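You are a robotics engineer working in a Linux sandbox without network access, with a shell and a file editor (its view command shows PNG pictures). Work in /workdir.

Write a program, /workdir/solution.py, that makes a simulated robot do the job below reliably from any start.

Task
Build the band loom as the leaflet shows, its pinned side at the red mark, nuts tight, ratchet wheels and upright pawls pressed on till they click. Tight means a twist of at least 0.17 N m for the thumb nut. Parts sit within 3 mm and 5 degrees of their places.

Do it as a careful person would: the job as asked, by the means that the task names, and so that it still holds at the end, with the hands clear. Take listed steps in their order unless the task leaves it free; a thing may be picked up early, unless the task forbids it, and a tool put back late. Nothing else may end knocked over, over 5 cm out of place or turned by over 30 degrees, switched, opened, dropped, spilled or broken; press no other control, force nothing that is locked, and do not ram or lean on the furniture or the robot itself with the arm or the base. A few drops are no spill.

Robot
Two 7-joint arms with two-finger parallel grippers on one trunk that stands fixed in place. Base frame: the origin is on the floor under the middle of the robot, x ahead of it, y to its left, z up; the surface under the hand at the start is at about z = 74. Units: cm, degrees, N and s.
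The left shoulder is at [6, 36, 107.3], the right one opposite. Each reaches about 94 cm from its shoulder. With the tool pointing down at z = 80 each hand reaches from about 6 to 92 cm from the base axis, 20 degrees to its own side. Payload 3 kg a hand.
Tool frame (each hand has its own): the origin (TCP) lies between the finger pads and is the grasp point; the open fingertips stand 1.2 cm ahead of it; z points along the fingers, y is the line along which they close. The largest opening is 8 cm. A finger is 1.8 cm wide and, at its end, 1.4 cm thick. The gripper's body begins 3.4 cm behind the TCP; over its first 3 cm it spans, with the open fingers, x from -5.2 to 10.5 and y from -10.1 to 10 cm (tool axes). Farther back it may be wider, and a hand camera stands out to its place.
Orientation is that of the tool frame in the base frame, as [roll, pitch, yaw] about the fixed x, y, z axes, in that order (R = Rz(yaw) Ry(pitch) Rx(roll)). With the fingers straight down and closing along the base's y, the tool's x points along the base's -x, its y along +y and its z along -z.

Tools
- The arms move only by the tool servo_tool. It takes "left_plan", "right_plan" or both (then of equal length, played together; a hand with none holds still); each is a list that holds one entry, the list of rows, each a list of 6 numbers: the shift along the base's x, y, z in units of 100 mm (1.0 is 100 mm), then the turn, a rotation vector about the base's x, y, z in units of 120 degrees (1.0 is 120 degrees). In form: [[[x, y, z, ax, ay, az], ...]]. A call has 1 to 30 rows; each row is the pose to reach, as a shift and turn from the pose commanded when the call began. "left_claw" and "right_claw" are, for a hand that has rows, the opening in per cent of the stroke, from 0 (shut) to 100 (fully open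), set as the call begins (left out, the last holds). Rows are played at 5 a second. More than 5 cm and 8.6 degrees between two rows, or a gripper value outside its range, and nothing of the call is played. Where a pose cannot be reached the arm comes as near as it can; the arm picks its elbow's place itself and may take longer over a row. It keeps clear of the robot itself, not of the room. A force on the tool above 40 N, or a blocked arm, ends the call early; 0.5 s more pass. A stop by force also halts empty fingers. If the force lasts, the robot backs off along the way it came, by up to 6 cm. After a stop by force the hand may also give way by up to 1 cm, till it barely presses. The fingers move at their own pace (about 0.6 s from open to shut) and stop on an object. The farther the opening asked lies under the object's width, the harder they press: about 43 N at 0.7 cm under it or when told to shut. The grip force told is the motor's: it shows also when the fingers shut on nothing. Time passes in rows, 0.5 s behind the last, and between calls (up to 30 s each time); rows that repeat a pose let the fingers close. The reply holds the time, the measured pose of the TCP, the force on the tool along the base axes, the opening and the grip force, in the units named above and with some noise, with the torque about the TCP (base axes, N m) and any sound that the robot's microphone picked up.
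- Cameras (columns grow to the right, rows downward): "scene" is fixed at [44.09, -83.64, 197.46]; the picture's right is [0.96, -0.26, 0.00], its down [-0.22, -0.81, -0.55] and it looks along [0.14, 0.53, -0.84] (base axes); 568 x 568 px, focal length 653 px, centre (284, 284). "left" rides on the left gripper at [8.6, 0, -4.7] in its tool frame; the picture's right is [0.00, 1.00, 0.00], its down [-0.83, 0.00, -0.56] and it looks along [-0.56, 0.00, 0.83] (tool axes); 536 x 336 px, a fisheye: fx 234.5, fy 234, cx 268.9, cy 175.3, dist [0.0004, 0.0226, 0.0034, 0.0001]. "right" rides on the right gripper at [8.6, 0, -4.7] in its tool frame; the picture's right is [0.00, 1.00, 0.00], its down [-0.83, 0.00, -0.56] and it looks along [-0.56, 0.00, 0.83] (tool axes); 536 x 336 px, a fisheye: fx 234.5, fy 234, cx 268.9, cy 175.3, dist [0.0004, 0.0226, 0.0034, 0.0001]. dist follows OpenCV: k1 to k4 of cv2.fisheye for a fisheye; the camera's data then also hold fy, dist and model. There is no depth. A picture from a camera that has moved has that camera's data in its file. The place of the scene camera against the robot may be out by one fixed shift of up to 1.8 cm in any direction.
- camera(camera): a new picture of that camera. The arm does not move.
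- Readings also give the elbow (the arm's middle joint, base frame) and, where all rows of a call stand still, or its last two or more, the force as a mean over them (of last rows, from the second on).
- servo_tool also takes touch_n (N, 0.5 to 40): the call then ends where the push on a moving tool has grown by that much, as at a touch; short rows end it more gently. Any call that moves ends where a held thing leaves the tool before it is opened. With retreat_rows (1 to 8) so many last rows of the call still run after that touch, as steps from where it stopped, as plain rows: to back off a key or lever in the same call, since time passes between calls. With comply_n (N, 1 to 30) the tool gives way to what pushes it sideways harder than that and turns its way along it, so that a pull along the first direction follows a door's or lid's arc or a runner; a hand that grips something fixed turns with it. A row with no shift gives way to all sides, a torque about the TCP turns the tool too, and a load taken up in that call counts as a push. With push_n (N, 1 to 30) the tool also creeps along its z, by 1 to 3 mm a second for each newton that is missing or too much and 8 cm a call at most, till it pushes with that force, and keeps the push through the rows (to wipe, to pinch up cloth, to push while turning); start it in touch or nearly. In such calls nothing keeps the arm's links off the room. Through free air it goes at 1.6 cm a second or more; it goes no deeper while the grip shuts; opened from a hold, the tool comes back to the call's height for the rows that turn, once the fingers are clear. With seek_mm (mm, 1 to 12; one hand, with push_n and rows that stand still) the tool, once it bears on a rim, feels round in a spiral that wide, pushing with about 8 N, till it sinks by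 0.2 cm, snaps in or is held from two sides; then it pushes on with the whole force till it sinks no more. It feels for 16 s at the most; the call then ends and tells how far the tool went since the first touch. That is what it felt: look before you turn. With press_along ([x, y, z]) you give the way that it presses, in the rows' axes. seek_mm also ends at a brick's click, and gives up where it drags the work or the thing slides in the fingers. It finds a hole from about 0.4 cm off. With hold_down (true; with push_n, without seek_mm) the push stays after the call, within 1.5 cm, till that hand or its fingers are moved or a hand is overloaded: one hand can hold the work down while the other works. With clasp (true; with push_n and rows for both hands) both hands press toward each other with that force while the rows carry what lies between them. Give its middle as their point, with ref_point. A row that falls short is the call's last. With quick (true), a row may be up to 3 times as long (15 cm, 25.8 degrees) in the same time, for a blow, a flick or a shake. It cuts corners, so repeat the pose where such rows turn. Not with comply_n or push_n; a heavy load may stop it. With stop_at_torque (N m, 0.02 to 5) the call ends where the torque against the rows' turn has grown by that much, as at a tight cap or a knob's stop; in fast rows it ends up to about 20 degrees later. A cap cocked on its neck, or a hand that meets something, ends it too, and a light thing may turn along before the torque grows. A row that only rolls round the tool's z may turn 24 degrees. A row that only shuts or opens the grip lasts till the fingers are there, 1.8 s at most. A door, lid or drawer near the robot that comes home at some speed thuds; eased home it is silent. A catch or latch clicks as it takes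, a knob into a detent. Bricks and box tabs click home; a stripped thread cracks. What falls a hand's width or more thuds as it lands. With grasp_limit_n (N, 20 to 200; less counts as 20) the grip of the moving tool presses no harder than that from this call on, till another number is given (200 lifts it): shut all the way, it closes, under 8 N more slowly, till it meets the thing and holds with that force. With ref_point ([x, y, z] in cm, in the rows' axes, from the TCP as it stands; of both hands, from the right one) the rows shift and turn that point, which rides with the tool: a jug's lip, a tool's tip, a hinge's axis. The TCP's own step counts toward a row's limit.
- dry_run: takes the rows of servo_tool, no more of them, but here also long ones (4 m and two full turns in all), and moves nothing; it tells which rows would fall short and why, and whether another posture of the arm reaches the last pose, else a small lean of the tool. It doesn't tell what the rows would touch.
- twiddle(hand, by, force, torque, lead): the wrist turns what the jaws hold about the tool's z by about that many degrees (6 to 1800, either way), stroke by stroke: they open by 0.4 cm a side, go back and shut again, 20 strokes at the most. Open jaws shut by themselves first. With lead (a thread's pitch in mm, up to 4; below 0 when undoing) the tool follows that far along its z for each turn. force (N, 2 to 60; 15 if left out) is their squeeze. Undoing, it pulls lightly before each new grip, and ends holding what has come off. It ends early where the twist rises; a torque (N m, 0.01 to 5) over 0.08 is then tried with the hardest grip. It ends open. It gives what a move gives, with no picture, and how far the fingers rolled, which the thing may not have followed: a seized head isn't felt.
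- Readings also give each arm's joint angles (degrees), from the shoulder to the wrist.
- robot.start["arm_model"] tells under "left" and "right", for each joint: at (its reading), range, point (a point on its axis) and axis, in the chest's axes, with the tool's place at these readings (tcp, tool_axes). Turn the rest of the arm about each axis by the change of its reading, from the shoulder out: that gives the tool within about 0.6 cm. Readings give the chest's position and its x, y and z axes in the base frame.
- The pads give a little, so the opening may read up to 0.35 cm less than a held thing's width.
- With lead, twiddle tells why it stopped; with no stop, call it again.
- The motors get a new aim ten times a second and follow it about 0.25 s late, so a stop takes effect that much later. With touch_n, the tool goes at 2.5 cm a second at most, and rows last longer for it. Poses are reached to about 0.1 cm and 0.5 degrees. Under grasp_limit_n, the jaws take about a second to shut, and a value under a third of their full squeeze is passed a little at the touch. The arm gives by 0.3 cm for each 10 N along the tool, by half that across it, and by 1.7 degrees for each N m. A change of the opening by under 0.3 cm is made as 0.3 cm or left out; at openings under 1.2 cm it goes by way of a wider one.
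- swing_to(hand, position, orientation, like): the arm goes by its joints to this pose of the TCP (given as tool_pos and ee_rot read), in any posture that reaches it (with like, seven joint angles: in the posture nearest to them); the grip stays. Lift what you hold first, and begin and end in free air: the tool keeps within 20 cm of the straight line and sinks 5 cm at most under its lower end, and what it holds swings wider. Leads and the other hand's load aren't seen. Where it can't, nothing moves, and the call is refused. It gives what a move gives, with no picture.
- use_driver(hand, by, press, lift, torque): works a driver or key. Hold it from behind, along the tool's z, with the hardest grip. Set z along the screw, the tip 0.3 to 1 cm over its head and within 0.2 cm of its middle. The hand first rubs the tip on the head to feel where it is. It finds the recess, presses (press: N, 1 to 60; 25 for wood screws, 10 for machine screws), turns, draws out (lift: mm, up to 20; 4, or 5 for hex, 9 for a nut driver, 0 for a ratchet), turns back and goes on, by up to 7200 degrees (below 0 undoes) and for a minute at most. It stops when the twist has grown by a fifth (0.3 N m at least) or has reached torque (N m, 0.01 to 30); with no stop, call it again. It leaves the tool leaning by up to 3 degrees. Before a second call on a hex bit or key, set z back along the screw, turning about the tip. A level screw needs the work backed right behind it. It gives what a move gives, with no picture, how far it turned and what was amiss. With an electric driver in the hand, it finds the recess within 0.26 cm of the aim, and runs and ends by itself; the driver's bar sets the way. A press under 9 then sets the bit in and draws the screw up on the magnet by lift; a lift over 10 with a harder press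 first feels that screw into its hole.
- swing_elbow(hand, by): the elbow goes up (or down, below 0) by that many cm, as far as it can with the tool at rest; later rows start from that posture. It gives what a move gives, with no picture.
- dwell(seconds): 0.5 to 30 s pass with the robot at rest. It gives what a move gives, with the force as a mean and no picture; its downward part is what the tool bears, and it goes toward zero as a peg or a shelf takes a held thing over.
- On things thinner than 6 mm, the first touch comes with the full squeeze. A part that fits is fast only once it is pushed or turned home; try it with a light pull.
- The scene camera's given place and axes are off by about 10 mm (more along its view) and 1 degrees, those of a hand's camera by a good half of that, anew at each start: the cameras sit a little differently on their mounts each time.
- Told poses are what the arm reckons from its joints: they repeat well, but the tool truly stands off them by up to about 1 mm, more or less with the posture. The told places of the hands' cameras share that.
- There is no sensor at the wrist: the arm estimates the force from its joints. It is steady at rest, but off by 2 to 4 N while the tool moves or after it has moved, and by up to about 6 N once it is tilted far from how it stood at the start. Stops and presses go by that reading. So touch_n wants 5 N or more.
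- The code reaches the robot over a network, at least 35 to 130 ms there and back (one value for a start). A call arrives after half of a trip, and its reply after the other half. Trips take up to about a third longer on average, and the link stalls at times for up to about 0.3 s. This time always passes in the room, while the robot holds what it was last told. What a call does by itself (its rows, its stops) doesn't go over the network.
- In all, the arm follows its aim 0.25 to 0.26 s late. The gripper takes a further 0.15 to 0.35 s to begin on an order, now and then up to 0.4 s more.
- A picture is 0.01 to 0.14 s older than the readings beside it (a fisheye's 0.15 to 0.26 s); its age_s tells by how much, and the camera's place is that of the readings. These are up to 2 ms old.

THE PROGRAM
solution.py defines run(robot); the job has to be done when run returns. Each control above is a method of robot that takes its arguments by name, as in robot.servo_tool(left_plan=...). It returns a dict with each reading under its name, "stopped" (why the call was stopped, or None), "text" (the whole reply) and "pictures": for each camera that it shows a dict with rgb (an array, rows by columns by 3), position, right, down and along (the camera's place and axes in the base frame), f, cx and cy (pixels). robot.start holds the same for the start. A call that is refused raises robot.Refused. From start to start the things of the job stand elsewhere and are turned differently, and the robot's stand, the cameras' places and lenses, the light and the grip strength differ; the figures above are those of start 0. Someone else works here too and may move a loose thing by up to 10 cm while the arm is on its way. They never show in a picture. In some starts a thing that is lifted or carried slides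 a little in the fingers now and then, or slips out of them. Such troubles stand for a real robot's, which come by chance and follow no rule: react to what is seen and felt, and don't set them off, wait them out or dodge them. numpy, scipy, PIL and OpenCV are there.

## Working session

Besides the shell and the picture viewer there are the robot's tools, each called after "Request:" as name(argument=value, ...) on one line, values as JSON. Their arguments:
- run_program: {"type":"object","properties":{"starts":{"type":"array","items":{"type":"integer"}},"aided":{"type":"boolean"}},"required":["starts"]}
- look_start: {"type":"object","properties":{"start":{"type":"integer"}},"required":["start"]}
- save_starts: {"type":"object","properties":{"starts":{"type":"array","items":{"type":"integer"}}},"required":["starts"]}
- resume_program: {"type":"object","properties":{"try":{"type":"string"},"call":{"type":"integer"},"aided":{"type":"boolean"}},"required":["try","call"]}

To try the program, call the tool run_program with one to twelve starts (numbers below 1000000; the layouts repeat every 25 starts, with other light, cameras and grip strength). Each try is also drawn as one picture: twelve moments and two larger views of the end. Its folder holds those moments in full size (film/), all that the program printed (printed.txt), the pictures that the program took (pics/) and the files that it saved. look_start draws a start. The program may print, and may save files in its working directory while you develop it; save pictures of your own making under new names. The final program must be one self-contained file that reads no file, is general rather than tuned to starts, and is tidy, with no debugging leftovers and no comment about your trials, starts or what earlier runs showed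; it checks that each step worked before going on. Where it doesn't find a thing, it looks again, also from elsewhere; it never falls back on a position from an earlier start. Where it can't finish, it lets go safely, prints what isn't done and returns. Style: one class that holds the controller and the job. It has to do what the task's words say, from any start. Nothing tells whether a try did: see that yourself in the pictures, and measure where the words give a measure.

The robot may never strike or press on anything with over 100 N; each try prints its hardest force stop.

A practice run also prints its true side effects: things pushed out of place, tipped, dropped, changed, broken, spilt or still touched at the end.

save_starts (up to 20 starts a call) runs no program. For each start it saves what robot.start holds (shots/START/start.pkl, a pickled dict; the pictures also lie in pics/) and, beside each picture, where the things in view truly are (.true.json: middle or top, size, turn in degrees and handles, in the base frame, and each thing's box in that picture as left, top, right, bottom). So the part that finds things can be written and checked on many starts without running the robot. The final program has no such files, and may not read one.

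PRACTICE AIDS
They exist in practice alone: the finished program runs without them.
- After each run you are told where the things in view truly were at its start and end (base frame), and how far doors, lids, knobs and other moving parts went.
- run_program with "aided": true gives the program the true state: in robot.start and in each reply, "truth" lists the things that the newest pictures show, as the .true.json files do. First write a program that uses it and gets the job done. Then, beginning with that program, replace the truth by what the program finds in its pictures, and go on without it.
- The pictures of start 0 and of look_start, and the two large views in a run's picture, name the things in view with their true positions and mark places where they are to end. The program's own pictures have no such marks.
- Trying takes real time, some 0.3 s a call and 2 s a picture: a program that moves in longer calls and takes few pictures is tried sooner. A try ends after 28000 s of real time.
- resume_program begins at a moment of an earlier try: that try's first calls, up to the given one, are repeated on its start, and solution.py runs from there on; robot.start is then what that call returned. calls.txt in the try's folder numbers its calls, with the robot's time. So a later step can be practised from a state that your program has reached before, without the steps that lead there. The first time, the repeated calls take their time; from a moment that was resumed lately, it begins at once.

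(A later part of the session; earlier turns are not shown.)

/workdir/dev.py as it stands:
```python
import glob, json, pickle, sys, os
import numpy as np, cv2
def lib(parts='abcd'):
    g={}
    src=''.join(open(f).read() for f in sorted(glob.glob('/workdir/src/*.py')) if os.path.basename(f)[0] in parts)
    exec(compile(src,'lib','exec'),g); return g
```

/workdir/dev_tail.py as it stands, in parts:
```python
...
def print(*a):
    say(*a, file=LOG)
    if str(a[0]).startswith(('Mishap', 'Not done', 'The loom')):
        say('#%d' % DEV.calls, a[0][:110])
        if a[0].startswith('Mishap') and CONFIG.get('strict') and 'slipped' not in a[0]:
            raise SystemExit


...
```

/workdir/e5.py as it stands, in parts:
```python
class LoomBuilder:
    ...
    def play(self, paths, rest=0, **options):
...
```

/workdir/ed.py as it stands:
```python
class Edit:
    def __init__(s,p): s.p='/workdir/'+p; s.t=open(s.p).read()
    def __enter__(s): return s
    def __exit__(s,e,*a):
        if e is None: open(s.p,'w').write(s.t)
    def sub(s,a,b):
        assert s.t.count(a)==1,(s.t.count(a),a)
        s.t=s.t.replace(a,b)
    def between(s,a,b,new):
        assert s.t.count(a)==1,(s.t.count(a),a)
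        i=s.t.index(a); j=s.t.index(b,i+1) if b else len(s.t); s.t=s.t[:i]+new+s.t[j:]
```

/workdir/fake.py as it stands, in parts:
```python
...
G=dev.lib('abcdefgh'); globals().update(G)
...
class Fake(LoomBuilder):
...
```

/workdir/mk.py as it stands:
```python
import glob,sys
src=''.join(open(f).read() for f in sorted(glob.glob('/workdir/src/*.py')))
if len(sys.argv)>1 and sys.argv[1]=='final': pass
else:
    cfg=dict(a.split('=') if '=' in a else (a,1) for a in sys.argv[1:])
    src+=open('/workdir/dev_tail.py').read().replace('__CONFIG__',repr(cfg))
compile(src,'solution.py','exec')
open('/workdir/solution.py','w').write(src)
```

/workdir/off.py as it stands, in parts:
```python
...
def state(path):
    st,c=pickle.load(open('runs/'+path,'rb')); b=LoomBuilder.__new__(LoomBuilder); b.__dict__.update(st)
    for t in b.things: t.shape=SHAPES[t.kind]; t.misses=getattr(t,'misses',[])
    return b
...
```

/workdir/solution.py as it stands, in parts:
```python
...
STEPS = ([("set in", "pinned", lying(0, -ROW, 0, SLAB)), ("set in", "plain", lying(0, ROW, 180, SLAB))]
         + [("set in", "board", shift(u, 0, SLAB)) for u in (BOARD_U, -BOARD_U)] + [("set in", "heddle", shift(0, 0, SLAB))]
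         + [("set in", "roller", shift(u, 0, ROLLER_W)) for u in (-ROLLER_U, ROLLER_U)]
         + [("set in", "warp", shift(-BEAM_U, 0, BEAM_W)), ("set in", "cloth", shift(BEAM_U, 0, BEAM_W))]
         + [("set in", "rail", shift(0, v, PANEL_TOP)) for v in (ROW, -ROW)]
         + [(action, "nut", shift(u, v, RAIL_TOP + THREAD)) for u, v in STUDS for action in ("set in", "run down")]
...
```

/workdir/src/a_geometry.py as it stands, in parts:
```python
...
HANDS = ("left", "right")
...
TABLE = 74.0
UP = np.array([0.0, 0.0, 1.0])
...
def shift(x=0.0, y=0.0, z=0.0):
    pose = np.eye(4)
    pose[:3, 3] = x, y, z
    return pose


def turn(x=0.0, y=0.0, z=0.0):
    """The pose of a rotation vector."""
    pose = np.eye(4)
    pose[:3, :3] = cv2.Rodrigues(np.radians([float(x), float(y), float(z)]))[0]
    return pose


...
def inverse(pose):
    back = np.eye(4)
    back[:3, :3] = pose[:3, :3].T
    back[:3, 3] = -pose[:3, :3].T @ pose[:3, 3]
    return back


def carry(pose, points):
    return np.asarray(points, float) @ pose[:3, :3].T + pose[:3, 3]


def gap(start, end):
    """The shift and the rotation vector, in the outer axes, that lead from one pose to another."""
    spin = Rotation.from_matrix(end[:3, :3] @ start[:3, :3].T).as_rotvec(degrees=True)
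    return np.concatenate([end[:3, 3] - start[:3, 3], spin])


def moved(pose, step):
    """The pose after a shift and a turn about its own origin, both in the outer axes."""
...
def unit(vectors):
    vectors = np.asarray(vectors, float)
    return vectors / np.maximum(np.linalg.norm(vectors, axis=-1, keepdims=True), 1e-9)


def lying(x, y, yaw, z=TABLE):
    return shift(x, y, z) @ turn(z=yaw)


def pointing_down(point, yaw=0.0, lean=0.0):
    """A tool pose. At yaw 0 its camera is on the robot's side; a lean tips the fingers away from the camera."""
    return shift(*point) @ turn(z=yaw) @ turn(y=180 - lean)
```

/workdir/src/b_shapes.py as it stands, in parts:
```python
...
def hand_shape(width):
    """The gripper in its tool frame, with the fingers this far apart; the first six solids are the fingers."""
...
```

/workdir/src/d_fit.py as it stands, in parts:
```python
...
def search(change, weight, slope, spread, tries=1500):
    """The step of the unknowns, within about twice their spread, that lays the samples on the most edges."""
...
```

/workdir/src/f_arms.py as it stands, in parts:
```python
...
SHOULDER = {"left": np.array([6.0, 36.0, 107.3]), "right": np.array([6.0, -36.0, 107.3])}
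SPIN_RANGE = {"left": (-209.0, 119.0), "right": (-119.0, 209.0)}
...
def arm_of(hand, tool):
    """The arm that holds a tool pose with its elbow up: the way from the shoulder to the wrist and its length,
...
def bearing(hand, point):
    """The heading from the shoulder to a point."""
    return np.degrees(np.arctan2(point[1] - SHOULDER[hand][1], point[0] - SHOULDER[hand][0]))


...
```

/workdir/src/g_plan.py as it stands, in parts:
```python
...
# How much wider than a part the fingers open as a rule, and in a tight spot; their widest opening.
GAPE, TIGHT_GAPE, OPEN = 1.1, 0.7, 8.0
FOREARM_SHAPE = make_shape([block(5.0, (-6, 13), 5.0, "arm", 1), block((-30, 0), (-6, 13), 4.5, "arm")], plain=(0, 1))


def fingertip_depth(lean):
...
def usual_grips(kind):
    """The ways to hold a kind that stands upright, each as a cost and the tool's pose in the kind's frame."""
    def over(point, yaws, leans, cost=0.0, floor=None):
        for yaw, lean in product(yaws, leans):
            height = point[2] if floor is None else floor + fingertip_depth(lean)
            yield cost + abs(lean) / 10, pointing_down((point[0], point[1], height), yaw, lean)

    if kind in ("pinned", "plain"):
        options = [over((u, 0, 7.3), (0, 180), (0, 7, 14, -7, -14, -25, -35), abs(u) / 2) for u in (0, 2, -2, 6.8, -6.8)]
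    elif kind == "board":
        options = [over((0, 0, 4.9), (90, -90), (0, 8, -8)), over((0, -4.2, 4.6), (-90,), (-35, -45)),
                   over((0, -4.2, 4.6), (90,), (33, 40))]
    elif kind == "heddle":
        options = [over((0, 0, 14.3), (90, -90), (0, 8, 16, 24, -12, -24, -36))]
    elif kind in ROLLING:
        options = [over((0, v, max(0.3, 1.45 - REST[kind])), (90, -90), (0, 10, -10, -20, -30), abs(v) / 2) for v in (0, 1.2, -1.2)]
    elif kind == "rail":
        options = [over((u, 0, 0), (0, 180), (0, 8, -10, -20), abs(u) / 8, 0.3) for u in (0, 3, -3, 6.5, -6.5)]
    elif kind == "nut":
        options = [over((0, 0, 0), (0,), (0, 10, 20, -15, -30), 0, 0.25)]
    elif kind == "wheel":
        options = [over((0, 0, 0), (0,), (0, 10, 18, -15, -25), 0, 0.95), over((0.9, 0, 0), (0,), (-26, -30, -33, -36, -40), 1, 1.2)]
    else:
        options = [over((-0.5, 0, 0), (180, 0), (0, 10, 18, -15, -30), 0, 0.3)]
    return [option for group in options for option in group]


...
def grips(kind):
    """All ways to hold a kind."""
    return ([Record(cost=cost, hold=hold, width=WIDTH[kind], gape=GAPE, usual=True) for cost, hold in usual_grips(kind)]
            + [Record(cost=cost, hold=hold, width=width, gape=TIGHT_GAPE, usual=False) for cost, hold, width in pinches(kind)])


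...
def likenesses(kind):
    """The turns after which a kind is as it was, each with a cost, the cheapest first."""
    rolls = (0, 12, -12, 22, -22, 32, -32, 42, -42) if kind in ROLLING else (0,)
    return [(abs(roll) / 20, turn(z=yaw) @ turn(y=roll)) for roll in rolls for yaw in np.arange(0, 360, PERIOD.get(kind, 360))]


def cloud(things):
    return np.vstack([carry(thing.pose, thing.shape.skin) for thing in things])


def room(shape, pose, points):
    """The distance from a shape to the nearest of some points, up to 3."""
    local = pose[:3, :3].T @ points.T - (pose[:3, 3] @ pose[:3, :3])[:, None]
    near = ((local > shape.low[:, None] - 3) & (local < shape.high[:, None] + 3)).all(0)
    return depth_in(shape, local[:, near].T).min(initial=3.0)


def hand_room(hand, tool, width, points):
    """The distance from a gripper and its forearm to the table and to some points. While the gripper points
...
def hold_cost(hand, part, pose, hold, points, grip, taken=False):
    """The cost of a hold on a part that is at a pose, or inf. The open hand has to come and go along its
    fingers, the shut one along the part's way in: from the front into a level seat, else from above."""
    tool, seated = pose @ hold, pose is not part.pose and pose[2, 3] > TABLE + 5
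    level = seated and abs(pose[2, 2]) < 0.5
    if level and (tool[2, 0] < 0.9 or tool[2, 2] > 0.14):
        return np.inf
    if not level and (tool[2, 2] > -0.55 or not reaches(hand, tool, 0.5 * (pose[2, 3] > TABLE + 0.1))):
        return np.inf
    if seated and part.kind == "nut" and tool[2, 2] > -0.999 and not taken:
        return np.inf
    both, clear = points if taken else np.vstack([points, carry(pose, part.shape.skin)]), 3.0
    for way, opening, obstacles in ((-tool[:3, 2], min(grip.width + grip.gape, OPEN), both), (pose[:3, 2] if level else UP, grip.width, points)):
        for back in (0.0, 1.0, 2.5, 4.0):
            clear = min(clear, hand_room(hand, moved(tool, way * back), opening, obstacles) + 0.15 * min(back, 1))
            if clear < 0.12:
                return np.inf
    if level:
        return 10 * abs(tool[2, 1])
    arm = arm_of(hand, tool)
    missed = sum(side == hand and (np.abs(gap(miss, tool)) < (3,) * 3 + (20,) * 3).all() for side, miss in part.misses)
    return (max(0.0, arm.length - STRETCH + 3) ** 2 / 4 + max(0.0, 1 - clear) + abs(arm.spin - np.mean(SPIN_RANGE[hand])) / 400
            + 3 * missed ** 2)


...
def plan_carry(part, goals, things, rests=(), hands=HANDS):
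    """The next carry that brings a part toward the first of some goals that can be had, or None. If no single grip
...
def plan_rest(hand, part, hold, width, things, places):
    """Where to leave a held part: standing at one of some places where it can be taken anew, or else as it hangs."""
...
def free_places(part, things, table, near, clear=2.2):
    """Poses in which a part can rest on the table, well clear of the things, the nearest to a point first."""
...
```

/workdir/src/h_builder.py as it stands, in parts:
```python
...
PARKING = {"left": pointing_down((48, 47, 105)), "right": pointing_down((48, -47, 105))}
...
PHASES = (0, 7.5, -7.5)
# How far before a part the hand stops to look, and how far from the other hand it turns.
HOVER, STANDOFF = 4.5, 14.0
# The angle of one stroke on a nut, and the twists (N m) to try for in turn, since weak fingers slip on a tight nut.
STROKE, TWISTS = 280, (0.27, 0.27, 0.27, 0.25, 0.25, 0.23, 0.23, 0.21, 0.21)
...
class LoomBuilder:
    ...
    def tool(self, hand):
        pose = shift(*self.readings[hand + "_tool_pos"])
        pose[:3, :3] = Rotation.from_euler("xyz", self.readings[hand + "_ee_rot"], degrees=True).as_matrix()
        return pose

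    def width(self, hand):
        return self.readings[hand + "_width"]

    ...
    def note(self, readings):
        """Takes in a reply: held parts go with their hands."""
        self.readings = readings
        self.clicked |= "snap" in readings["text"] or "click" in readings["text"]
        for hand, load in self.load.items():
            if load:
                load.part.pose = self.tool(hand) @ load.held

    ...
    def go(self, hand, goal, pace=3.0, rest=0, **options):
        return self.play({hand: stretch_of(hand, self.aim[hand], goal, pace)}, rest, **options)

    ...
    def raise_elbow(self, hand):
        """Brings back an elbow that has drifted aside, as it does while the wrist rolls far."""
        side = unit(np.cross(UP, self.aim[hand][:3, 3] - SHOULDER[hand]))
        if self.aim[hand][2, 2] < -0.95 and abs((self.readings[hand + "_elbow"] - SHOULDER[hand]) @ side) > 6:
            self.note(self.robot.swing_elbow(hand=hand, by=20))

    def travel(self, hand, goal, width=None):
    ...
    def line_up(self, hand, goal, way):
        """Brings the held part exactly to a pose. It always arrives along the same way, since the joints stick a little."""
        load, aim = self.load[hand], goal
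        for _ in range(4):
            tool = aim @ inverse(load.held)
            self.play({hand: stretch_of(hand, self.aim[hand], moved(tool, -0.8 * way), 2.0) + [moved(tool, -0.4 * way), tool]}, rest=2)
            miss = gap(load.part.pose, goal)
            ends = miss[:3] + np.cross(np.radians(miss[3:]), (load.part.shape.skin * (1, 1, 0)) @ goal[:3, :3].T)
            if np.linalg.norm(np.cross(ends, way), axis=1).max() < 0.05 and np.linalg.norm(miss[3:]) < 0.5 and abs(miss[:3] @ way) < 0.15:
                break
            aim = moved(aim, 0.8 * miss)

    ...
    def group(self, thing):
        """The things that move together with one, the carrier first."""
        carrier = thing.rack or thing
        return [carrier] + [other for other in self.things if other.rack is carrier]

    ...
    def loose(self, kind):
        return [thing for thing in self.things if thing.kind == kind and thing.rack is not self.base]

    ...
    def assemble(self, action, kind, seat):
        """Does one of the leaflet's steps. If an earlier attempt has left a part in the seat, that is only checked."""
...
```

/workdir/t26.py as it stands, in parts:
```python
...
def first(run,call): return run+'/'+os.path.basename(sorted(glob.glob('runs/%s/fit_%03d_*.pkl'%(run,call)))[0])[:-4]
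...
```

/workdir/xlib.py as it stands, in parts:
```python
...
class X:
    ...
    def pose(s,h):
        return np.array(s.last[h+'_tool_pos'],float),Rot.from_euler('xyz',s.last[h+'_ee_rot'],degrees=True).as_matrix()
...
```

```bash
cd /workdir && cat > f2.py <<'E'
from fake import *
rnd=lambda a,n=2:np.round(np.asarray(a,float),n).tolist()
def load(s):
    b=Fake.__new__(Fake); b.__dict__.update(pickle.load(open('v/fake_%d.pkl'%s,'rb'))); b.robot=b; return b
if __name__=='__main__':
    b=load(4)
    try:
        for st in STEPS[25:]: b.assemble(*st)
    except Exception: traceback.print_exc(limit=-4)
    print(b.txt[-80:]); print({h:(rnd(b.aim[h][:3,3]),rnd(b.aim[h][:3,2]),rnd(b.aim[h][:3,0])) for h in HANDS})
    ld=b.load['left']; g=b.base.pose@STEPS[28][2]@inverse(ld.held); print(rnd(g))
    b=load(1)
    for w in b.loose('wheel'):
        print(rnd(w.pose[:3,3]))
        pts=cloud([t for t in b.things if t is not w])
        for n,g in enumerate(grips('wheel')):
            if g.usual:
                best=min(((arm_of('right',w.pose@l@g.hold).length,hand_room('right',w.pose@l@g.hold,3.5,np.vstack([pts,cloud([w])]))) for _,l in likenesses('wheel')))
                print('  ',n,rnd(g.hold[:3,2]),rnd(best))
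E
python3 f2.py
```

```text
 rai:L0 nut:R0 nut:R0 nut:R0 nut:R0 whe:R0 whe:R18 paw:L0 paw:L27>(78,3) paw:L10
{'left': ([75.46, 3.0, 79.49], [0.45, -0.0, -0.89], [0.89, -0.0, 0.45]), 'right': ([48.0, -47.0, 105.0], [0.0, 0.0, -1.0], [-1.0, 0.0, -0.0])}Traceback (most recent call last):
  File "lib", line 1635, in pick
  File "lib", line 1605, in grasp
  File "lib", line 1410, in travel
  File "lib", line 1233, in route
RuntimeError: the left hand has no room where it is to go
Traceback (most recent call last):
  File "/workdir/f2.py", line 11, in <module>
    ld=b.load['left']; g=b.base.pose@STEPS[28][2]@inverse(ld.held); print(rnd(g))
                                                          ^^^^^^^
AttributeError: 'NoneType' object has no attribute 'held'
```

```bash
cd /workdir && cat > f3.py <<'E'
from f2 import *
import fake
R=G['route']
def route2(hand,start,goal,width,things,load=None):
    try: return R(hand,start,goal,width,things,load)
    except RuntimeError:
        print('goal',rnd(goal[:3,3]),rnd(goal[:3,2]),rnd(goal[:3,0]),width)
        for up in (0,1,2,4,8,12,20):
            t=moved(goal,up*UP); a=arm_of(hand,t)
            print(up,rnd(a.length),rnd(a.spin),[(x.kind,rnd(hand_room(hand,t,width,cloud([x])))) for x in things if hand_room(hand,t,width,cloud([x]))<1])
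        raise
G['route']=route2
b=load(4)
try:
    for st in STEPS[25:]: b.assemble(*st)
except RuntimeError: pass
b=load(1)
for w in b.loose('wheel'):
    print(rnd(w.pose[:3,3]))
    pts=cloud([t for t in b.things if t is not w])
    for n,g in enumerate(grips('wheel')):
        if g.usual:
            best=min(((arm_of('right',w.pose@l@g.hold).length,hand_room('right',w.pose@l@g.hold,3.5,np.vstack([pts,cloud([w])]))) for _,l in likenesses('wheel')))
            print('  ',n,rnd(g.hold[:3,2]),rnd(best))
E
python3 f3.py
```

```text
goal [77.72, 3.0, 80.07] [0.17, -0.0, -0.98] [-0.98, 0.0, -0.17] 2.9000000000000004
0 67.52 29.88 [('base', 0.44), ('plain', 0.26), ('rail', 0.05), ('nut', -0.42)]
1 67.41 29.79 [('base', 0.5), ('plain', 0.43), ('rail', 0.23), ('nut', -0.4)]
2 67.31 29.7 [('base', 0.67), ('plain', 0.61), ('rail', 0.4), ('nut', -0.23)]
4 67.15 29.52 [('rail', 0.98), ('nut', 0.12)]
8 67.02 29.12 []
12 67.12 28.7 []
20 68.04 27.84 []
[92.9, -36.18, 74.0]
   0 [0.0, 0.0, -1.0] [78.79, 0.15]
   1 [0.17, 0.0, -0.98] [75.62, 0.21]
   2 [0.31, 0.0, -0.95] [73.48, 0.2]
   3 [-0.26, 0.0, -0.97] [74.24, 0.21]
   4 [-0.42, 0.0, -0.91] [71.95, 0.15]
   5 [-0.44, 0.0, -0.9] [70.83, 0.41]
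   6 [-0.5, 0.0, -0.87] [70.15, 0.43]
   7 [-0.54, 0.0, -0.84] [69.74, 0.43]
   8 [-0.59, 0.0, -0.81] [69.4, 0.41]
   9 [-0.64, 0.0, -0.77] [69.07, 0.4]
[91.75, -14.86, 73.99]
   0 [0.0, 0.0, -1.0] [80.2, 0.15]
   1 [0.17, 0.0, -0.98] [77.08, 0.21]
   2 [0.31, 0.0, -0.95] [74.95, 0.2]
   3 [-0.26, 0.0, -0.97] [75.71, 0.21]
   4 [-0.42, 0.0, -0.91] [73.44, 0.15]
   5 [-0.44, 0.0, -0.9] [72.33, 0.41]
   6 [-0.5, 0.0, -0.87] [71.67, 0.1]
   7 [-0.54, 0.0, -0.84] [71.28, -0.9]
   8 [-0.59, 0.0, -0.81] [71.0, -1.82]
   9 [-0.64, 0.0, -0.77] [70.91, -3.08]
```

```bash
cd /workdir && cat > f3.py <<'E'
from f2 import *
import fake
b=load(4)
try:
    for st in STEPS[25:]: b.assemble(*st)
except RuntimeError: pass
p=b.loose('pawl')[0]; pl=plan_carry(p,[b.base.pose@STEPS[28][2]],b.things,[],['left']); t0=p.pose@pl.take.hold
for back in (0,1,2.5,4,4.5):
    t=t0@shift(z=-back); print(back,rnd(t[:3,3]),[(x.kind,rnd(hand_room('left',t,2.9,cloud([x]))),rnd(room(hand_shape(2.9),t,cloud([x])))) for x in b.things if hand_room('left',t,2.9,cloud([x]))<1])
b=load(1)
w=b.loose('wheel')[1]
for n in (5,6,7,8):
    g=grips('wheel')[n]
    for L,l in sorted(((arm_of('right',w.pose@l@g.hold).length,l) for _,l in likenesses('wheel')),key=lambda a:a[0])[:3]:
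        t=w.pose@l@g.hold; a=arm_of('right',t)
        print(n,rnd(L),rnd(a.spin),rnd(SHOULDER['right']+a.way*a.length,1),rnd(a.forearm),[(x.kind,rnd(hand_room('right',t,3.5,cloud([x]))),rnd(room(hand_shape(3.5),t,cloud([x])))) for x in b.things if x is not w and hand_room('right',t,3.5,cloud([x]))<1])
E
python3 f3.py; grep -h "pick wheel" runs/032_start26/log.txt runs/0*_start1/log.txt
```

```text
0 [78.5, 3.0, 75.64] [('base', 0.3, 1.21), ('panel rack', 0.3, 1.82), ('pinned', 0.3, 3.0), ('plain', 0.3, 0.71), ('board rack', 0.3, 3.0), ('heddle', 0.3, 3.0), ('board', 0.3, 1.9), ('board', 0.3, 3.0), ('cradle', 0.3, 3.0), ('warp', 0.3, 2.61), ('cloth', 0.3, 3.0), ('roller', 0.3, 3.0), ('roller', 0.3, 3.0), ('rail', 0.3, 2.63), ('wheel', 0.3, 3.0), ('pawl', 0.3, 3.0), ('rail', 0.3, 3.0), ('wheel', 0.3, 3.0), ('pawl', 0.3, 0.57), ('nut', 0.3, 3.0), ('nut', 0.3, 3.0), ('nut', 0.3, 3.0), ('nut', 0.3, 3.0)]
1 [78.33, 3.0, 76.62] [('plain', 0.56, 0.56), ('pawl', 0.58, 0.58)]
2.5 [78.07, 3.0, 78.1] [('base', 0.84, 0.84), ('plain', 0.29, 0.29), ('rail', 0.29, 0.29)]
4 [77.81, 3.0, 79.58] [('base', 0.53, 0.53), ('plain', 0.26, 0.26), ('rail', 0.05, 0.05), ('nut', 0.02, 0.02)]
4.5 [77.72, 3.0, 80.07] [('base', 0.44, 0.44), ('plain', 0.26, 0.26), ('rail', 0.05, 0.05), ('nut', -0.42, -0.42)]
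5 72.33 163.55 [74.4, -18.3, 91.6] [0.88, 0.23, -0.42] []
5 72.36 198.2 [74.8, -20.0, 91.6] [0.89, 0.21, -0.42] []
5 73.48 132.23 [75.2, -16.0, 92.7] [0.88, 0.26, -0.4] [('rail', 0.6, 3.0)]
6 71.67 160.11 [73.5, -18.9, 90.5] [0.84, 0.21, -0.5] [('plain', 0.84, 3.0), ('rail', 0.1, 3.0)]
6 71.7 201.85 [73.8, -19.8, 90.5] [0.85, 0.2, -0.5] []
6 72.88 128.45 [74.4, -16.1, 91.9] [0.88, 0.26, -0.41] [('plain', 0.0, 3.0), ('cloth', 0.98, 3.0), ('rail', -0.87, 3.0)]
7 71.28 156.2 [73.0, -19.5, 89.7] [0.81, 0.2, -0.55] [('base', 0.35, 3.0), ('plain', -0.45, 3.0), ('cloth', 0.22, 3.0), ('rail', -0.9, 3.0), ('nut', -0.12, 3.0)]
7 71.31 206.08 [73.1, -19.5, 89.7] [0.81, 0.2, -0.55] []
7 72.48 125.21 [73.9, -16.2, 91.3] [0.87, 0.25, -0.42] [('base', 0.94, 3.0), ('plain', -0.82, 3.0), ('cloth', -0.42, 3.0), ('rail', -1.79, 3.0), ('nut', 0.46, 3.0)]
8 71.0 150.84 [72.7, -20.2, 88.9] [0.79, 0.19, -0.58] [('base', -0.92, 3.0), ('plain', -1.16, 3.0), ('cloth', -1.21, 3.0), ('rail', -1.82, 3.0), ('nut', -1.44, 3.0)]
8 71.04 211.78 [72.5, -19.0, 89.0] [0.79, 0.2, -0.58] []
8 72.14 121.6 [73.4, -16.4, 90.7] [0.87, 0.25, -0.43] [('base', -0.06, 3.0), ('plain', -1.78, 3.0), ('cloth', -1.68, 3.0), ('rail', -2.61, 3.0), ('rail', 0.51, 3.0), ('nut', -0.59, 3.0)]
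   pick wheel right at [92.0, -36.1, 76.7] z[0.5, -0.02, -0.87] w2.4 cost 3.5 -> [72.0, -6.0, 74.0]
   pick wheel right at [72.0, -6.0, 76.2] z[-0.0, 0.0, -1.0] w2.4 cost 1.1 -> [53.7, 8.5, 83.7]
   pick wheel right at [90.8, -14.9, 76.7] z[0.54, 0.03, -0.84] w2.4 cost 4.8 -> [75.0, -3.0, 74.0]
   pick wheel right at [75.0, -3.0, 76.2] z[-0.0, 0.0, -1.0] w2.4 cost 1.0 -> [53.8, -10.8, 83.8]grep: runs/0*_start1/log.txt: No such file or directory
```

```bash
cd /workdir && python3 - <<'E'
from ed import *
with Edit('src/g_plan.py') as e:
    e.sub("""        options = [over((0, 0, 0), (0,), (0, 10, 18, -15, -25), 0, 0.95), over((0.9, 0, 0), (0,), (-26, -30, -33, -36, -40), 1, 1.2)]
""","""        options = [over((0, 0, 0), (0,), (0, 10, 18, -15, -25), 0, 0.95)]
        options += [over(0.9 * turn(z=yaw)[:3, 0], (yaw,), (-26, -30, -33, -36, -40), 1, 1.2) for yaw in (0, 11.25)]
""")
    e.sub("""GAPE, TIGHT_GAPE, OPEN = 1.1, 0.7, 8.0
""","""GAPE, TIGHT_GAPE, OPEN = 1.1, 0.7, 8.0
# How far before a part the hand stops to look, and how far from the other hand it turns.
HOVER, STANDOFF = 4.5, 14.0
""")
    e.between("    both, clear = points if taken","    if level:\n        return 10","""    both, clear = points if taken else np.vstack([points, carry(pose, part.shape.skin)]), 3.0
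    empty = [-tool[:3, 2] * min(back, HOVER) + UP * max(back - HOVER, 0) for back in (0, 1, 2.5, 4.5, 6.5, 9)]
    laden = [(pose[:3, 2] if level else UP) * back for back in (1, 2.5, 4, 7)]
    for steps, opening, obstacles in ((empty, min(grip.width + grip.gape, OPEN), both), (laden, grip.width, points)):
        for step in steps:
            clear = min(clear, hand_room(hand, moved(tool, step), opening, obstacles) + 0.15 * step.any())
            if clear < 0.12:
                return np.inf
""")
with Edit('src/h_builder.py') as e:
    e.sub("""# How far before a part the hand stops to look, and how far from the other hand it turns.
HOVER, STANDOFF = 4.5, 14.0
""","")
E
sed -n 56,87p src/a_geometry.py; cat > f3.py <<'E'
from f2 import *
for s in (1,4):
    b=load(s); b.txt=''; t=time.time()
    try:
        for st in STEPS[25:]: b.assemble(*st)
    except RuntimeError as e: print(e)
    print(s,b.txt,round(time.time()-t))
E
python3 f3.py
```

```text
def moved(pose, step):
    """The pose after a shift and a turn about its own origin, both in the outer axes."""
    out = pose.copy()
    out[:3, 3] += step[:3]
    if len(step) > 3:
        out[:3, :3] = turn(*step[3:])[:3, :3] @ pose[:3, :3]
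    return out


def heading(pose):
    return np.degrees(np.arctan2(pose[1, 0], pose[0, 0]))


def wrap(angle, period=360.0):
    return (angle + period / 2) % period - period / 2


def unit(vectors):
    vectors = np.asarray(vectors, float)
    return vectors / np.maximum(np.linalg.norm(vectors, axis=-1, keepdims=True), 1e-9)


def lying(x, y, yaw, z=TABLE):
    return shift(x, y, z) @ turn(z=yaw)


def pointing_down(point, yaw=0.0, lean=0.0):
    """A tool pose. At yaw 0 its camera is on the robot's side; a lean tips the fingers away from the camera."""
    return shift(*point) @ turn(z=yaw) @ turn(y=180 - lean)

1  whe:R30>(72,-6) whe:R0 whe:R30>(75,-6) whe:R0 paw:L0 paw:L15>(75,3) paw:L0 16
4  whe:R0 whe:R18 paw:L0 paw:L27>(69,24) paw:L10 8
```

```bash
cd /workdir && cat off.py; cat > f4.py <<'E'
from off import *
import time
def show(plan):
    if plan is None: return None
    s='%s z%s w%.1f -> %s cost %.1f'%(plan.take.hand,rnd(plan.take.hold[:3,2]),plan.take.width,rnd(plan.goal[:3,3],1),plan.cost)
    return s+(' | first %s %s'%(plan.first.take.hand,rnd(plan.first.take.hold[:3,2:].T)) if plan.first else '')
b=state('032_start40/ck_rec198.pkl'); h=b.loose('heddle')[0]; h.rack=None
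for x,y,yaw in ((68.3,29.7,0),(73,0,0),(73,0,90),(75,10,200),(72,35,-60)):
    h.pose=lying(x,y,yaw,TABLE+0.3)@turn(y=90)@shift(z=-7.5); t=time.time()
    if room(h.shape,h.pose,cloud([q for q in b.things if q is not h]))<0: print('overlap',end=' ')
    print(x,y,yaw,show(plan_carry(h,[b.base.pose@STEPS[4][2]],b.things,[])),round(time.time()-t))
for ck in ('032_start26/ck_rec912.pkl','032_start29/ck_rec806.pkl'):
    b=state(ck)
    for hand,ld in b.load.items():
        if ld:
            t=time.time(); part=ld.part
            places = list(islice(free_places(part, b.things, b.table, b.base.pose[:2, 3] + (10, 0), 3.5), 200))
            r=plan_rest(hand,part,inverse(ld.held),b.width(hand),b.things,places); print(ck,part.kind,rnd(r[:3,2:].T),round(time.time()-t))
E
python3 f4.py
```

```text
"""Offline: a view from a saved picture, with the state of a checkpoint."""
import dev,pickle,json,sys
G=dev.lib('abcdefgh'); globals().update(G)
from PIL import Image
def state(path):
    st,c=pickle.load(open('runs/'+path,'rb')); b=LoomBuilder.__new__(LoomBuilder); b.__dict__.update(st)
    for t in b.things: t.shape=SHAPES[t.kind]; t.misses=getattr(t,'misses',[])
    return b
def view_from(b,path,width=None):
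    hand='left' if 'left' in path else 'right'
    p=json.load(open('runs/'+path+'.json')); rgb=np.array(Image.open('runs/'+path+'.png').convert('RGB'))
    tool=b.camera_pose(p)@inverse(b.told[hand])
    return Record(rgb=rgb,image=rgb.astype(np.float32),dist=np.array(p['dist']),focus=np.array([p['f'],p['fy']]),centre=np.array([p['cx'],p['cy']]),tool=tool,mount=b.mount[hand],
                  shades=[Record(shape=finger_shade(round(width or b.width(hand),1)),pose=tool)])
def draw(view,things,which,name=None,box=None,k=4):
    im=cv2.resize(np.ascontiguousarray(view.rgb[:,:,::-1]),None,fx=k,fy=k,interpolation=cv2.INTER_CUBIC)
    for w in which:
        t=trace(view,things,w,w.pose)
        if t is not None:
            f,c=nearest_edge(t.change,np.zeros(len(t.weight)),2.0)
            for p,ff,cc in zip(t.pixels,f,c):
                cv2.circle(im,tuple(np.rint(((p+.5)*k-.5)*16).astype(int)),16,(0,255,0) if abs(ff)<.8 and cc>.3 else (255,0,255),-1,cv2.LINE_AA,4)
    if box: im=im[box[1]*k:box[3]*k,box[0]*k:box[2]*k]
    if name: cv2.imwrite(name,im)
    return im
def rnd(a,n=2): return np.round(np.asarray(a,float),n).tolist()
overlap 68.3 29.7 0 right z[0.0, 0.0, -1.0] w0.6 -> [59.8, -9.6, 76.1] cost 30.5 | first left [[0.97, -0.0, 0.24], [-1.28, 0.0, 13.18]] 1
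overlap 73 0 0 None 1
73 0 90 None 0
overlap 75 10 200 None 0
overlap 72 35 -60 None 0
032_start26/ck_rec912.pkl wheel [[0.0, 0.0, 1.0], [75.0, 0.0, 74.0]] 1
032_start29/ck_rec806.pkl wheel [[0.0, 0.0, 1.0], [72.0, -12.0, 74.0]] 1
```

```bash
cd /workdir && awk '/^== 04/,0' runs/032_start40/log.txt | grep -v "fit[0-9]\|best[0-9]\|colour" | cut -c1-170 | head -40; grep -h "LOST" runs/032_*/log.txt | cut -c1-90
```

```text
== 04: call 189 t=354 cpu=30
   step set in heddle
   pick heddle left at [68.4, 29.3, 88.7] z[-0.0, 0.0, -1.0] w0.6 cost 0.6 -> [59.8, -9.6, 76.1]
   #196 closed True w0.61
   #198 servo_tool {} stop=stopped in row 3 (left hand): the held thing left the tool; the comman l p[68.4, 29.3, 99.62] F[-1.6, -0.1, 1.0] w0.00
   LOST heddle at [68.4, 29.3, 85.3] from [68.4, 29.3, 74.3]
Mishap: the heddle slipped from the fingers.
== rec198: call 198 t=371 cpu=30
   #199 swing_to {'hand': 'left', 'position': [48.0, 47.0, 105.0], 'orientation': [180, 0, 180], 'like': [-6, -18, -6, 140, -3, 58, -10]} stop=- l p[48.01, 47.02, 104.94]
   FIND PART heddle [68.42, 29.32, 74.0] rpy [0.0, 0.0, -73.9]
   #217 fallen heddle share 0.97 from [68.28, 29.67, 76.43] rpy [99.0, -87.3, -173.7] to [68.3, 29.71, 76.59] rpy [-166.9, 89.9, -60.7]
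   FIND AGAIN base
   found base moved [0.0, 0.0, -0.0, 0.0, -0.1, -0.0]
== 04: call 221 t=417 cpu=33
   step set in heddle
   pick heddle left at [64.7, 42.0, 77.5] z[0.21, -0.71, -0.67] w7.7 cost 6.1 -> [72.0, 0.0, 74.0]
   #231 closed True w7.62
   #235 held heddle [-0.09, 0.01, -0.03, 0.04, 0.29, -0.4]
   #237 servo_tool {'touch_n': 6} stop=stopped in row 7 (left hand): the force on the tool changed by as much l p[71.0, -0.05, 86.77] F[-1.2, 3.0, -1.7] w7.62
   pick heddle right at [72.0, 0.0, 88.3] z[0.0, 0.0, -1.0] w0.6 cost 0.5 -> [59.8, -9.6, 76.1]
   FIND PART heddle [72.0, 0.0, 74.0] rpy [-0.0, 0.0, -0.0]
   #264 fallen heddle share 0.96 from [73.06, -0.23, 74.37] rpy [96.4, -87.3, 83.6] to [73.15, -0.09, 74.43] rpy [65.8, -89.9, 114.2]
   pick heddle right at [83.5, -0.1, 75.8] z[0.67, -0.0, -0.74] w7.7 cost 6.5 -> [60.0, -11.0, 90.4]
   #272 servo_tool {'touch_n': 9} stop=stopped in row 3 (right hand): the arm was blocked (forearm on somethi r p[81.06, 0.04, 78.55] F[1.3, 0.2, -2.5] w8.00
   #273 closed False w8.00
   FIND PART heddle [73.11, -0.04, 74.39] rpy [90.4, -89.9, 89.5]
   #292 fallen heddle share 0.97 from [73.18, -0.23, 74.11] rpy [10.8, -88.0, 170.1] to [73.13, -0.08, 74.4] rpy [-58.5, 89.9, -58.5]
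   pick heddle right at [83.4, -0.1, 75.8] z[0.67, -0.0, -0.74] w7.7 cost 6.4 -> [60.0, -11.0, 90.4]
   #300 servo_tool {'touch_n': 9} stop=stopped in row 2 (right hand): the arm was blocked; the commanded pose r p[80.82, -0.09, 78.64] F[1.9, -0.2, -1.9] w8.00
   #301 closed False w8.00
   FIND PART heddle [73.09, -0.11, 74.36] rpy [-70.0, 89.9, -69.9]
   #320 fallen heddle share 0.97 from [73.1, -0.31, 74.24] rpy [29.6, -87.5, 150.3] to [73.14, -0.07, 74.4] rpy [27.9, -89.9, 152.1]
   pick heddle right at [83.4, -0.1, 75.8] z[0.67, -0.0, -0.74] w7.7 cost 6.5 -> [60.0, -11.0, 90.4]
   #328 servo_tool {'touch_n': 9} stop=stopped in row 4 (right hand): the arm was blocked; the commanded pose r p[81.5, -0.09, 78.69] F[2.1, -0.2, -0.5] w8.00
   #329 closed False w8.00
   FIND PART heddle [73.08, -0.06, 74.37] rpy [58.0, -90.0, 121.9]
   #348 fallen heddle share 0.96 from [73.23, 0.14, 74.74] rpy [-96.1, 86.9, -96.2] to [73.16, -0.07, 74.4] rpy [-65.6, 89.9, -65.6]
   pick heddle right at [83.5, -0.1, 75.8] z[0.67, -0.0, -0.74] w7.7 cost 6.5 -> [60.0, -11.0, 90.4]
   #356 servo_tool {'touch_n': 9} stop=stopped in row 3 (right hand): the arm was blocked (forearm on somethi r p[81.38, -0.18, 78.62] F[1.4, -1.6, -1.0] w8.00
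   #357 closed False w8.00
   LOST rail at [72.0, 69.0, 78.2] from [65.1, -2.9, 74.0]
   LOST rail at [71.9, 60.0, 76.5] from [71.9, 60.0, 74.0]
   LOST rail at [72.1, 54.0, 82.5] from [72.1, 54.0, 74.0]
   LOST pawl at [61.3, 32.1, 76.9] from [61.5, 32.0, 74.0]
   LOST rail at [56.7, -12.2, 88.3] from [56.7, -12.2, 74.0]
   LOST board at [78.8, -1.7, 91.8] from [84.1, 35.9, 74.4]
   LOST board at [76.8, 8.7, 76.7] from [76.8, 8.6, 73.9]
   LOST wheel at [88.4, -36.4, 76.4] from [88.4, -36.4, 74.0]
   LOST heddle at [68.4, 29.3, 85.3] from [68.4, 29.3, 74.3]
```

```bash
cd /workdir && cat > s5.py <<'E'
def q(h,tag):
    side = unit(np.cross(UP, b.aim[h][:3, 3] - SHOULDER[h]))
    print(tag,[int(a) for a in b.readings[h+'_joint angles']],'elbow',rnd(b.readings[h+'_elbow'],0),'aside %.1f'%((b.readings[h + "_elbow"] - SHOULDER[h]) @ side),'off',rnd(gap(b.aim[h],b.tool(h)),1),'t%.0f'%b.readings['t'])
for h,(x,y) in (('right',(55,-25)),('left',(55,8)),('right',(65,-5))):
    if h=='right' and y>-10: b.go('left',PARKING['left'],4)
    def at(r): return pointing_down((x,y,100), bearing(h,(x,y))+r)
    hi=SPIN_RANGE[h][1]-20
    b.go(h,at(hi),4); q(h,'start')
    for k in range(4):
        b.play({h:[at(r) for r in np.linspace(hi,hi-280,14)]}); b.play({h:[at(r) for r in np.linspace(hi-280,hi,14)]},rest=1)
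        q(h,'stroke')
    b.play({h:[at(r) for r in np.linspace(hi,hi-280,14)]},rest=1); q(h,'low')
    try: b.note(b.robot.swing_elbow(hand=h,by=20)); q(h,'swung')
    except Exception as e: print('EXC',e)
    try: b.note(b.robot.swing_elbow(hand=h,by=20)); q(h,'swung')
    except Exception as e: print('EXC',e)
    b.go(h,moved(b.aim[h],UP),rest=2); q(h,'moved')
    b.go(h,PARKING[h],4); q(h,'parked')
E
python3 mk.py script=s5.py
```

```text
(no output)
```

Request:
run_program(starts=[0])

```text
start 0: the program ran to its end; ended at 151 s after 73 calls; force stops 0; side effects: none; picture: runs/036_start0/film.png
truly, at the start (base frame, cm): loom base middle [72.5, -10.0, 80.5], turned -90.0 degrees; pinned side panel middle [72.3, 11.2, 79.3], turned -1.0 degrees; plain side panel middle [72.4, 17.8, 79.3], turned 179.0 degrees; end board middle [77.9, 38.6, 76.9], turned -91.0 degrees; end board middle [77.8, 33.9, 76.9], turned -91.0 degrees; rigid heddle middle [77.7, 28.9, 82.2], turned -91.0 degrees; warp beam middle [70.6, -32.0, 76.9], turned -98.0 degrees; guide roller middle [69.6, -44.0, 76.9], turned -98.0 degrees; top rail middle [54.9, -3.0, 74.6], turned -89.0 degrees; cloth beam middle [69.8, -38.0, 76.9], turned -98.0 degrees; guide roller middle [68.9, -49.0, 76.9], turned -98.0 degrees; top rail middle [61.4, -9.1, 74.6], turned -86.0 degrees; ratchet wheel middle [86.9, -21.6, 75.1], turned -8.0 degrees; pawl middle [56.0, 25.8, 74.6], turned 6.0 degrees; ratchet wheel middle [88.0, -45.1, 75.1], turned -48.0 degrees; pawl middle [67.1, 33.0, 74.6], turned -54.0 degrees
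truly, at the end (base frame, cm): loom base middle [72.5, -10.0, 80.5], turned -90.0 degrees; pinned side panel middle [72.3, 11.2, 79.3], turned -1.0 degrees; plain side panel middle [72.4, 17.8, 79.3], turned 179.0 degrees; end board middle [77.9, 38.6, 76.9], turned -91.0 degrees; end board middle [77.8, 33.9, 76.9], turned -91.0 degrees; rigid heddle middle [77.7, 28.9, 82.2], turned -91.0 degrees; warp beam middle [70.6, -32.0, 76.9], turned -98.0 degrees; guide roller middle [69.6, -44.0, 76.9], turned -98.0 degrees; top rail middle [54.9, -3.0, 74.6], turned -89.0 degrees; cloth beam middle [69.8, -38.0, 76.9], turned -98.0 degrees; guide roller middle [68.9, -49.0, 76.9], turned -98.0 degrees; top rail middle [61.4, -9.1, 74.6], turned -86.0 degrees; ratchet wheel middle [86.9, -21.6, 75.1], turned -8.0 degrees; pawl middle [56.0, 25.8, 74.6], turned 6.0 degrees; ratchet wheel middle [88.0, -45.1, 75.1], turned -48.0 degrees; pawl middle [67.1, 33.0, 74.6], turned -54.0 degrees
```

```bash
cd /workdir && cut -c1-220 runs/036_start0/log.txt
```

```text
start [13, -2, -1, 133, 0, 49, -189] elbow [13.0, -34.0, 139.0] aside 0.0 off [0.0, -0.0, -0.0, 0.2, -0.1, 0.1] t7
stroke [12, -2, 0, 132, 0, 49, -189] elbow [13.0, -34.0, 139.0] aside 0.0 off [-0.0, 0.0, 0.0, 0.0, -0.0, 0.1] t15
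stroke [11, -2, 1, 132, 0, 49, -188] elbow [13.0, -34.0, 139.0] aside 0.0 off [0.0, -0.0, 0.0, -0.1, -0.0, 0.0] t23
stroke [11, -2, 1, 133, 0, 49, -188] elbow [13.0, -34.0, 139.0] aside 0.0 off [0.0, 0.0, -0.0, -0.0, -0.2, -0.1] t31
stroke [10, -2, 1, 133, 0, 49, -189] elbow [13.0, -34.0, 139.0] aside 0.0 off [-0.0, -0.0, 0.0, 0.1, -0.2, 0.1] t40
low [4, -2, 7, 132, 0, 50, 90] elbow [13.0, -34.0, 139.0] aside 0.2 off [0.0, -0.0, 0.0, 0.1, 0.2, -0.2] t44
   #21 swing_elbow {'hand': 'right', 'by': 20} stop=- r p[55.05, -25.03, 100.01] F[2.0, -0.6, 0.4] w8.01
swung [4, -2, 7, 132, 0, 50, 90] elbow [13.0, -34.0, 139.0] aside 0.2 off [0.0, -0.0, 0.0, 0.1, 0.2, 0.0] t45
   #22 swing_elbow {'hand': 'right', 'by': 20} stop=- r p[55.05, -25.03, 100.0] F[1.9, -0.6, 0.5] w8.01
swung [4, -2, 7, 132, 0, 50, 90] elbow [13.0, -34.0, 139.0] aside 0.2 off [0.0, -0.0, 0.0, 0.1, 0.2, 0.0] t46
moved [4, -3, 7, 132, 0, 51, 90] elbow [12.0, -34.0, 139.0] aside 0.2 off [0.0, -0.0, 0.0, 0.1, 0.2, 0.0] t47
parked [2, -19, -16, 141, -6, 56, -9] elbow [3.0, -38.0, 140.0] aside -3.1 off [-0.0, 0.0, -0.0, 0.2, -0.1, 0.0] t50
start [22, 7, 7, 120, -1, 52, 100] elbow [17.0, 30.0, 138.0] aside 0.5 off [0.0, -0.0, 0.0, 0.1, -0.1, -0.1] t52
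stroke [21, 7, 8, 120, -1, 52, 100] elbow [17.0, 30.0, 138.0] aside 0.5 off [0.0, -0.0, -0.0, -0.0, -0.3, 0.2] t60
stroke [21, 7, 8, 120, -1, 52, 100] elbow [17.0, 30.0, 138.0] aside 0.5 off [-0.0, -0.0, -0.0, 0.1, 0.2, -0.1] t68
stroke [21, 7, 8, 120, -1, 52, 100] elbow [17.0, 30.0, 138.0] aside 0.6 off [0.0, 0.0, -0.0, 0.2, -0.1, 0.0] t77
stroke [21, 7, 8, 120, -1, 52, 100] elbow [17.0, 31.0, 138.0] aside 0.6 off [0.0, 0.0, -0.0, -0.0, -0.0, 0.1] t85
low [4, 8, 26, 120, -4, 52, -177] elbow [17.0, 32.0, 138.0] aside 1.8 off [0.0, -0.0, -0.0, -0.1, -0.2, -0.1] t89
   #44 swing_elbow {'hand': 'left', 'by': 20} stop=- l p[55.0, 7.99, 99.99] F[0.6, -0.1, 0.6] w8.01
swung [4, 8, 26, 120, -4, 52, -177] elbow [17.0, 32.0, 138.0] aside 1.8 off [0.0, -0.0, -0.0, -0.1, -0.2, 0.1] t90
   #45 swing_elbow {'hand': 'left', 'by': 20} stop=- l p[55.0, 7.98, 99.99] F[0.6, 0.0, 0.6] w8.01
swung [4, 8, 26, 120, -4, 52, -177] elbow [17.0, 32.0, 138.0] aside 1.8 off [0.0, -0.0, -0.0, -0.1, -0.2, 0.1] t91
moved [4, 7, 26, 119, -3, 53, -178] elbow [17.0, 32.0, 138.0] aside 1.6 off [-0.0, 0.0, 0.0, -0.1, -0.2, 0.1] t92
parked [-27, -18, 12, 141, 4, 57, -18] elbow [5.0, 33.0, 140.0] aside -2.3 off [0.0, 0.0, -0.0, -0.1, 0.2, 0.1] t99
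start [27, 24, 0, 95, 0, 60, -189] elbow [24.0, -26.0, 133.0] aside -0.1 off [0.0, -0.0, 0.0, -0.2, 0.2, 0.2] t107
stroke [26, 24, 1, 95, 0, 60, -188] elbow [24.0, -27.0, 133.0] aside -0.1 off [0.0, 0.0, 0.0, -0.0, -0.0, 0.1] t115
stroke [25, 24, 2, 95, -1, 60, -188] elbow [24.0, -27.0, 133.0] aside -0.4 off [0.0, 0.0, -0.0, -0.1, 0.2, 0.2] t123
stroke [27, 24, 0, 95, 0, 60, -188] elbow [24.0, -26.0, 133.0] aside -0.0 off [0.0, -0.0, -0.0, -0.1, 0.0, -0.0] t132
stroke [25, 24, 2, 95, -1, 60, -188] elbow [24.0, -27.0, 133.0] aside -0.4 off [0.0, 0.0, 0.0, -0.0, -0.0, 0.1] t140
low [62, 30, -41, 94, 22, 63, 77] elbow [21.0, -20.0, 131.0] aside 7.7 off [0.1, 0.0, -0.0, -0.2, 0.1, -0.0] t144
   #70 swing_elbow {'hand': 'right', 'by': 20} stop=- r p[65.01, -5.03, 100.01] F[2.0, -0.8, 0.7] w8.01
swung [54, 27, -31, 95, 15, 61, 81] elbow [22.0, -22.0, 132.0] aside 5.5 off [0.0, -0.0, 0.0, -0.2, -0.0, 0.2] t145
   #71 swing_elbow {'hand': 'right', 'by': 20} stop=- r p[65.03, -5.04, 100.0] F[1.2, -0.4, 0.4] w8.01
swung [44, 25, -19, 95, 9, 60, 85] elbow [23.0, -24.0, 133.0] aside 3.2 off [0.0, -0.0, 0.0, -0.2, -0.0, 0.2] t146
moved [44, 24, -19, 94, 8, 61, 85] elbow [23.0, -24.0, 133.0] aside 3.1 off [-0.0, -0.0, -0.0, -0.2, 0.1, 0.2] t148
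parked [22, -22, -35, 141, -15, 58, -2] elbow [2.0, -43.0, 139.0] aside -7.5 off [-0.0, -0.1, -0.0, -0.1, -0.2, 0.2] t151
== end: call 73 t=151 cpu=0
```

```bash
cd /workdir && python3 - <<'E'
from ed import *
with Edit('src/h_builder.py') as e:
    e.sub("""        if self.aim[hand][2, 2] < -0.95 and abs((self.readings[hand + "_elbow"] - SHOULDER[hand]) @ side) > 6:
            self.note(self.robot.swing_elbow(hand=hand, by=20))
""","""        for _ in range(4):
            if self.aim[hand][2, 2] < -0.95 and abs((self.readings[hand + "_elbow"] - SHOULDER[hand]) @ side) > 6:
                self.note(self.robot.swing_elbow(hand=hand, by=20))
""")
E
grep "^== 2[4-9]\|^== rec" runs/032_start26/log.txt | head -4; grep "^== 25" runs/032_start39/log.txt; grep -n " 18[0-9][0-9]\.[0-9] s" runs/032_start39/calls.txt | head -0; python3 - <<'E'
import re
for r in ('26','39'):
    L=open('/workdir/runs/032_start%s/log.txt'%r).read(); m=re.search(r'== 25: call (\d+) t=(\d+)',L); c=int(m.group(1))
    print(r,m.group(0),open('/workdir/runs/032_start%s/calls.txt'%r).read().split('\n')[c-2:c+1])
E
python3 mk.py from=032_start26/ck_25.pkl
```

```text
== rec36: call 36 t=76 cpu=21
== rec793: call 793 t=1603 cpu=58
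== 24: call 812 t=1647 cpu=58
== 25: call 823 t=1680 cpu=59
== 25: call 845 t=1696 cpu=65
== 25: call 879 t=1765 cpu=71
26 == 25: call 823 t=1680 ['822 1677.7 s servo_tool', '823 1679.5 s servo_tool', '824 1685.4 s servo_tool']
39 == 25: call 845 t=1696 ['844 1693.9 s servo_tool', '845 1695.5 s servo_tool', '846 1700.0 s servo_tool']
```

Request:
resume_program(try="032_start26", call=823)

```text
start 26: the program ran to its end; ended at 2312 s after 284 calls; force stops 0; side effects: none; picture: runs/037_start26/film.png
truly, at the start (base frame, cm): loom base middle [75.5, -0.5, 80.5], turned -88.0 degrees; pinned side panel middle [72.7, 20.2, 79.3], turned 0.0 degrees; plain side panel middle [72.8, 26.7, 79.3], turned 180.0 degrees; end board middle [74.5, 46.9, 76.9], turned -106.0 degrees; end board middle [73.2, 42.4, 76.9], turned -106.0 degrees; rigid heddle middle [71.8, 37.6, 82.2], turned -106.0 degrees; warp beam middle [66.6, -24.1, 76.9], turned -90.0 degrees; guide roller middle [67.2, -36.1, 76.9], turned -90.0 degrees; top rail middle [58.2, -1.5, 74.6], turned 87.0 degrees; cloth beam middle [66.6, -30.1, 76.9], turned -90.0 degrees; guide roller middle [67.1, -41.1, 76.9], turned -90.0 degrees; top rail middle [65.1, -2.9, 74.6], turned 89.0 degrees; ratchet wheel middle [91.9, -14.9, 75.1], turned -157.0 degrees; pawl middle [59.7, 40.0, 74.6], turned -131.0 degrees; ratchet wheel middle [93.0, -36.2, 75.1], turned 39.0 degrees; pawl middle [56.9, 49.9, 74.6], turned -157.0 degrees
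truly, at the end (base frame, cm): loom base middle [59.4, -2.0, 80.5], turned -92.0 degrees; pinned side panel middle [54.2, -1.8, 79.5], turned -92.0 degrees; plain side panel middle [64.2, -2.3, 79.5], turned 88.0 degrees; end board middle [59.9, 10.1, 78.5], turned 88.0 degrees; end board middle [58.9, -14.2, 78.5], turned 87.0 degrees; rigid heddle middle [59.5, -2.0, 83.8], turned -93.0 degrees; warp beam middle [59.3, 7.7, 83.7], turned -92.0 degrees; guide roller middle [59.3, -6.8, 83.9], turned -93.0 degrees; top rail middle [54.7, -1.9, 85.1], turned 88.0 degrees; cloth beam middle [58.3, -11.8, 83.7], turned -93.0 degrees; guide roller middle [59.7, 2.7, 83.9], turned 87.0 degrees; top rail middle [64.2, -2.3, 85.1], turned 88.0 degrees; ratchet wheel middle [52.2, -11.4, 83.7], turned -93.0 degrees; pawl middle [53.0, -8.5, 81.9], turned -92.0 degrees; ratchet wheel middle [53.2, 8.0, 83.7], turned -92.0 degrees; pawl middle [53.6, 5.0, 81.9], turned -92.0 degrees
#1107 The loom is built.
```

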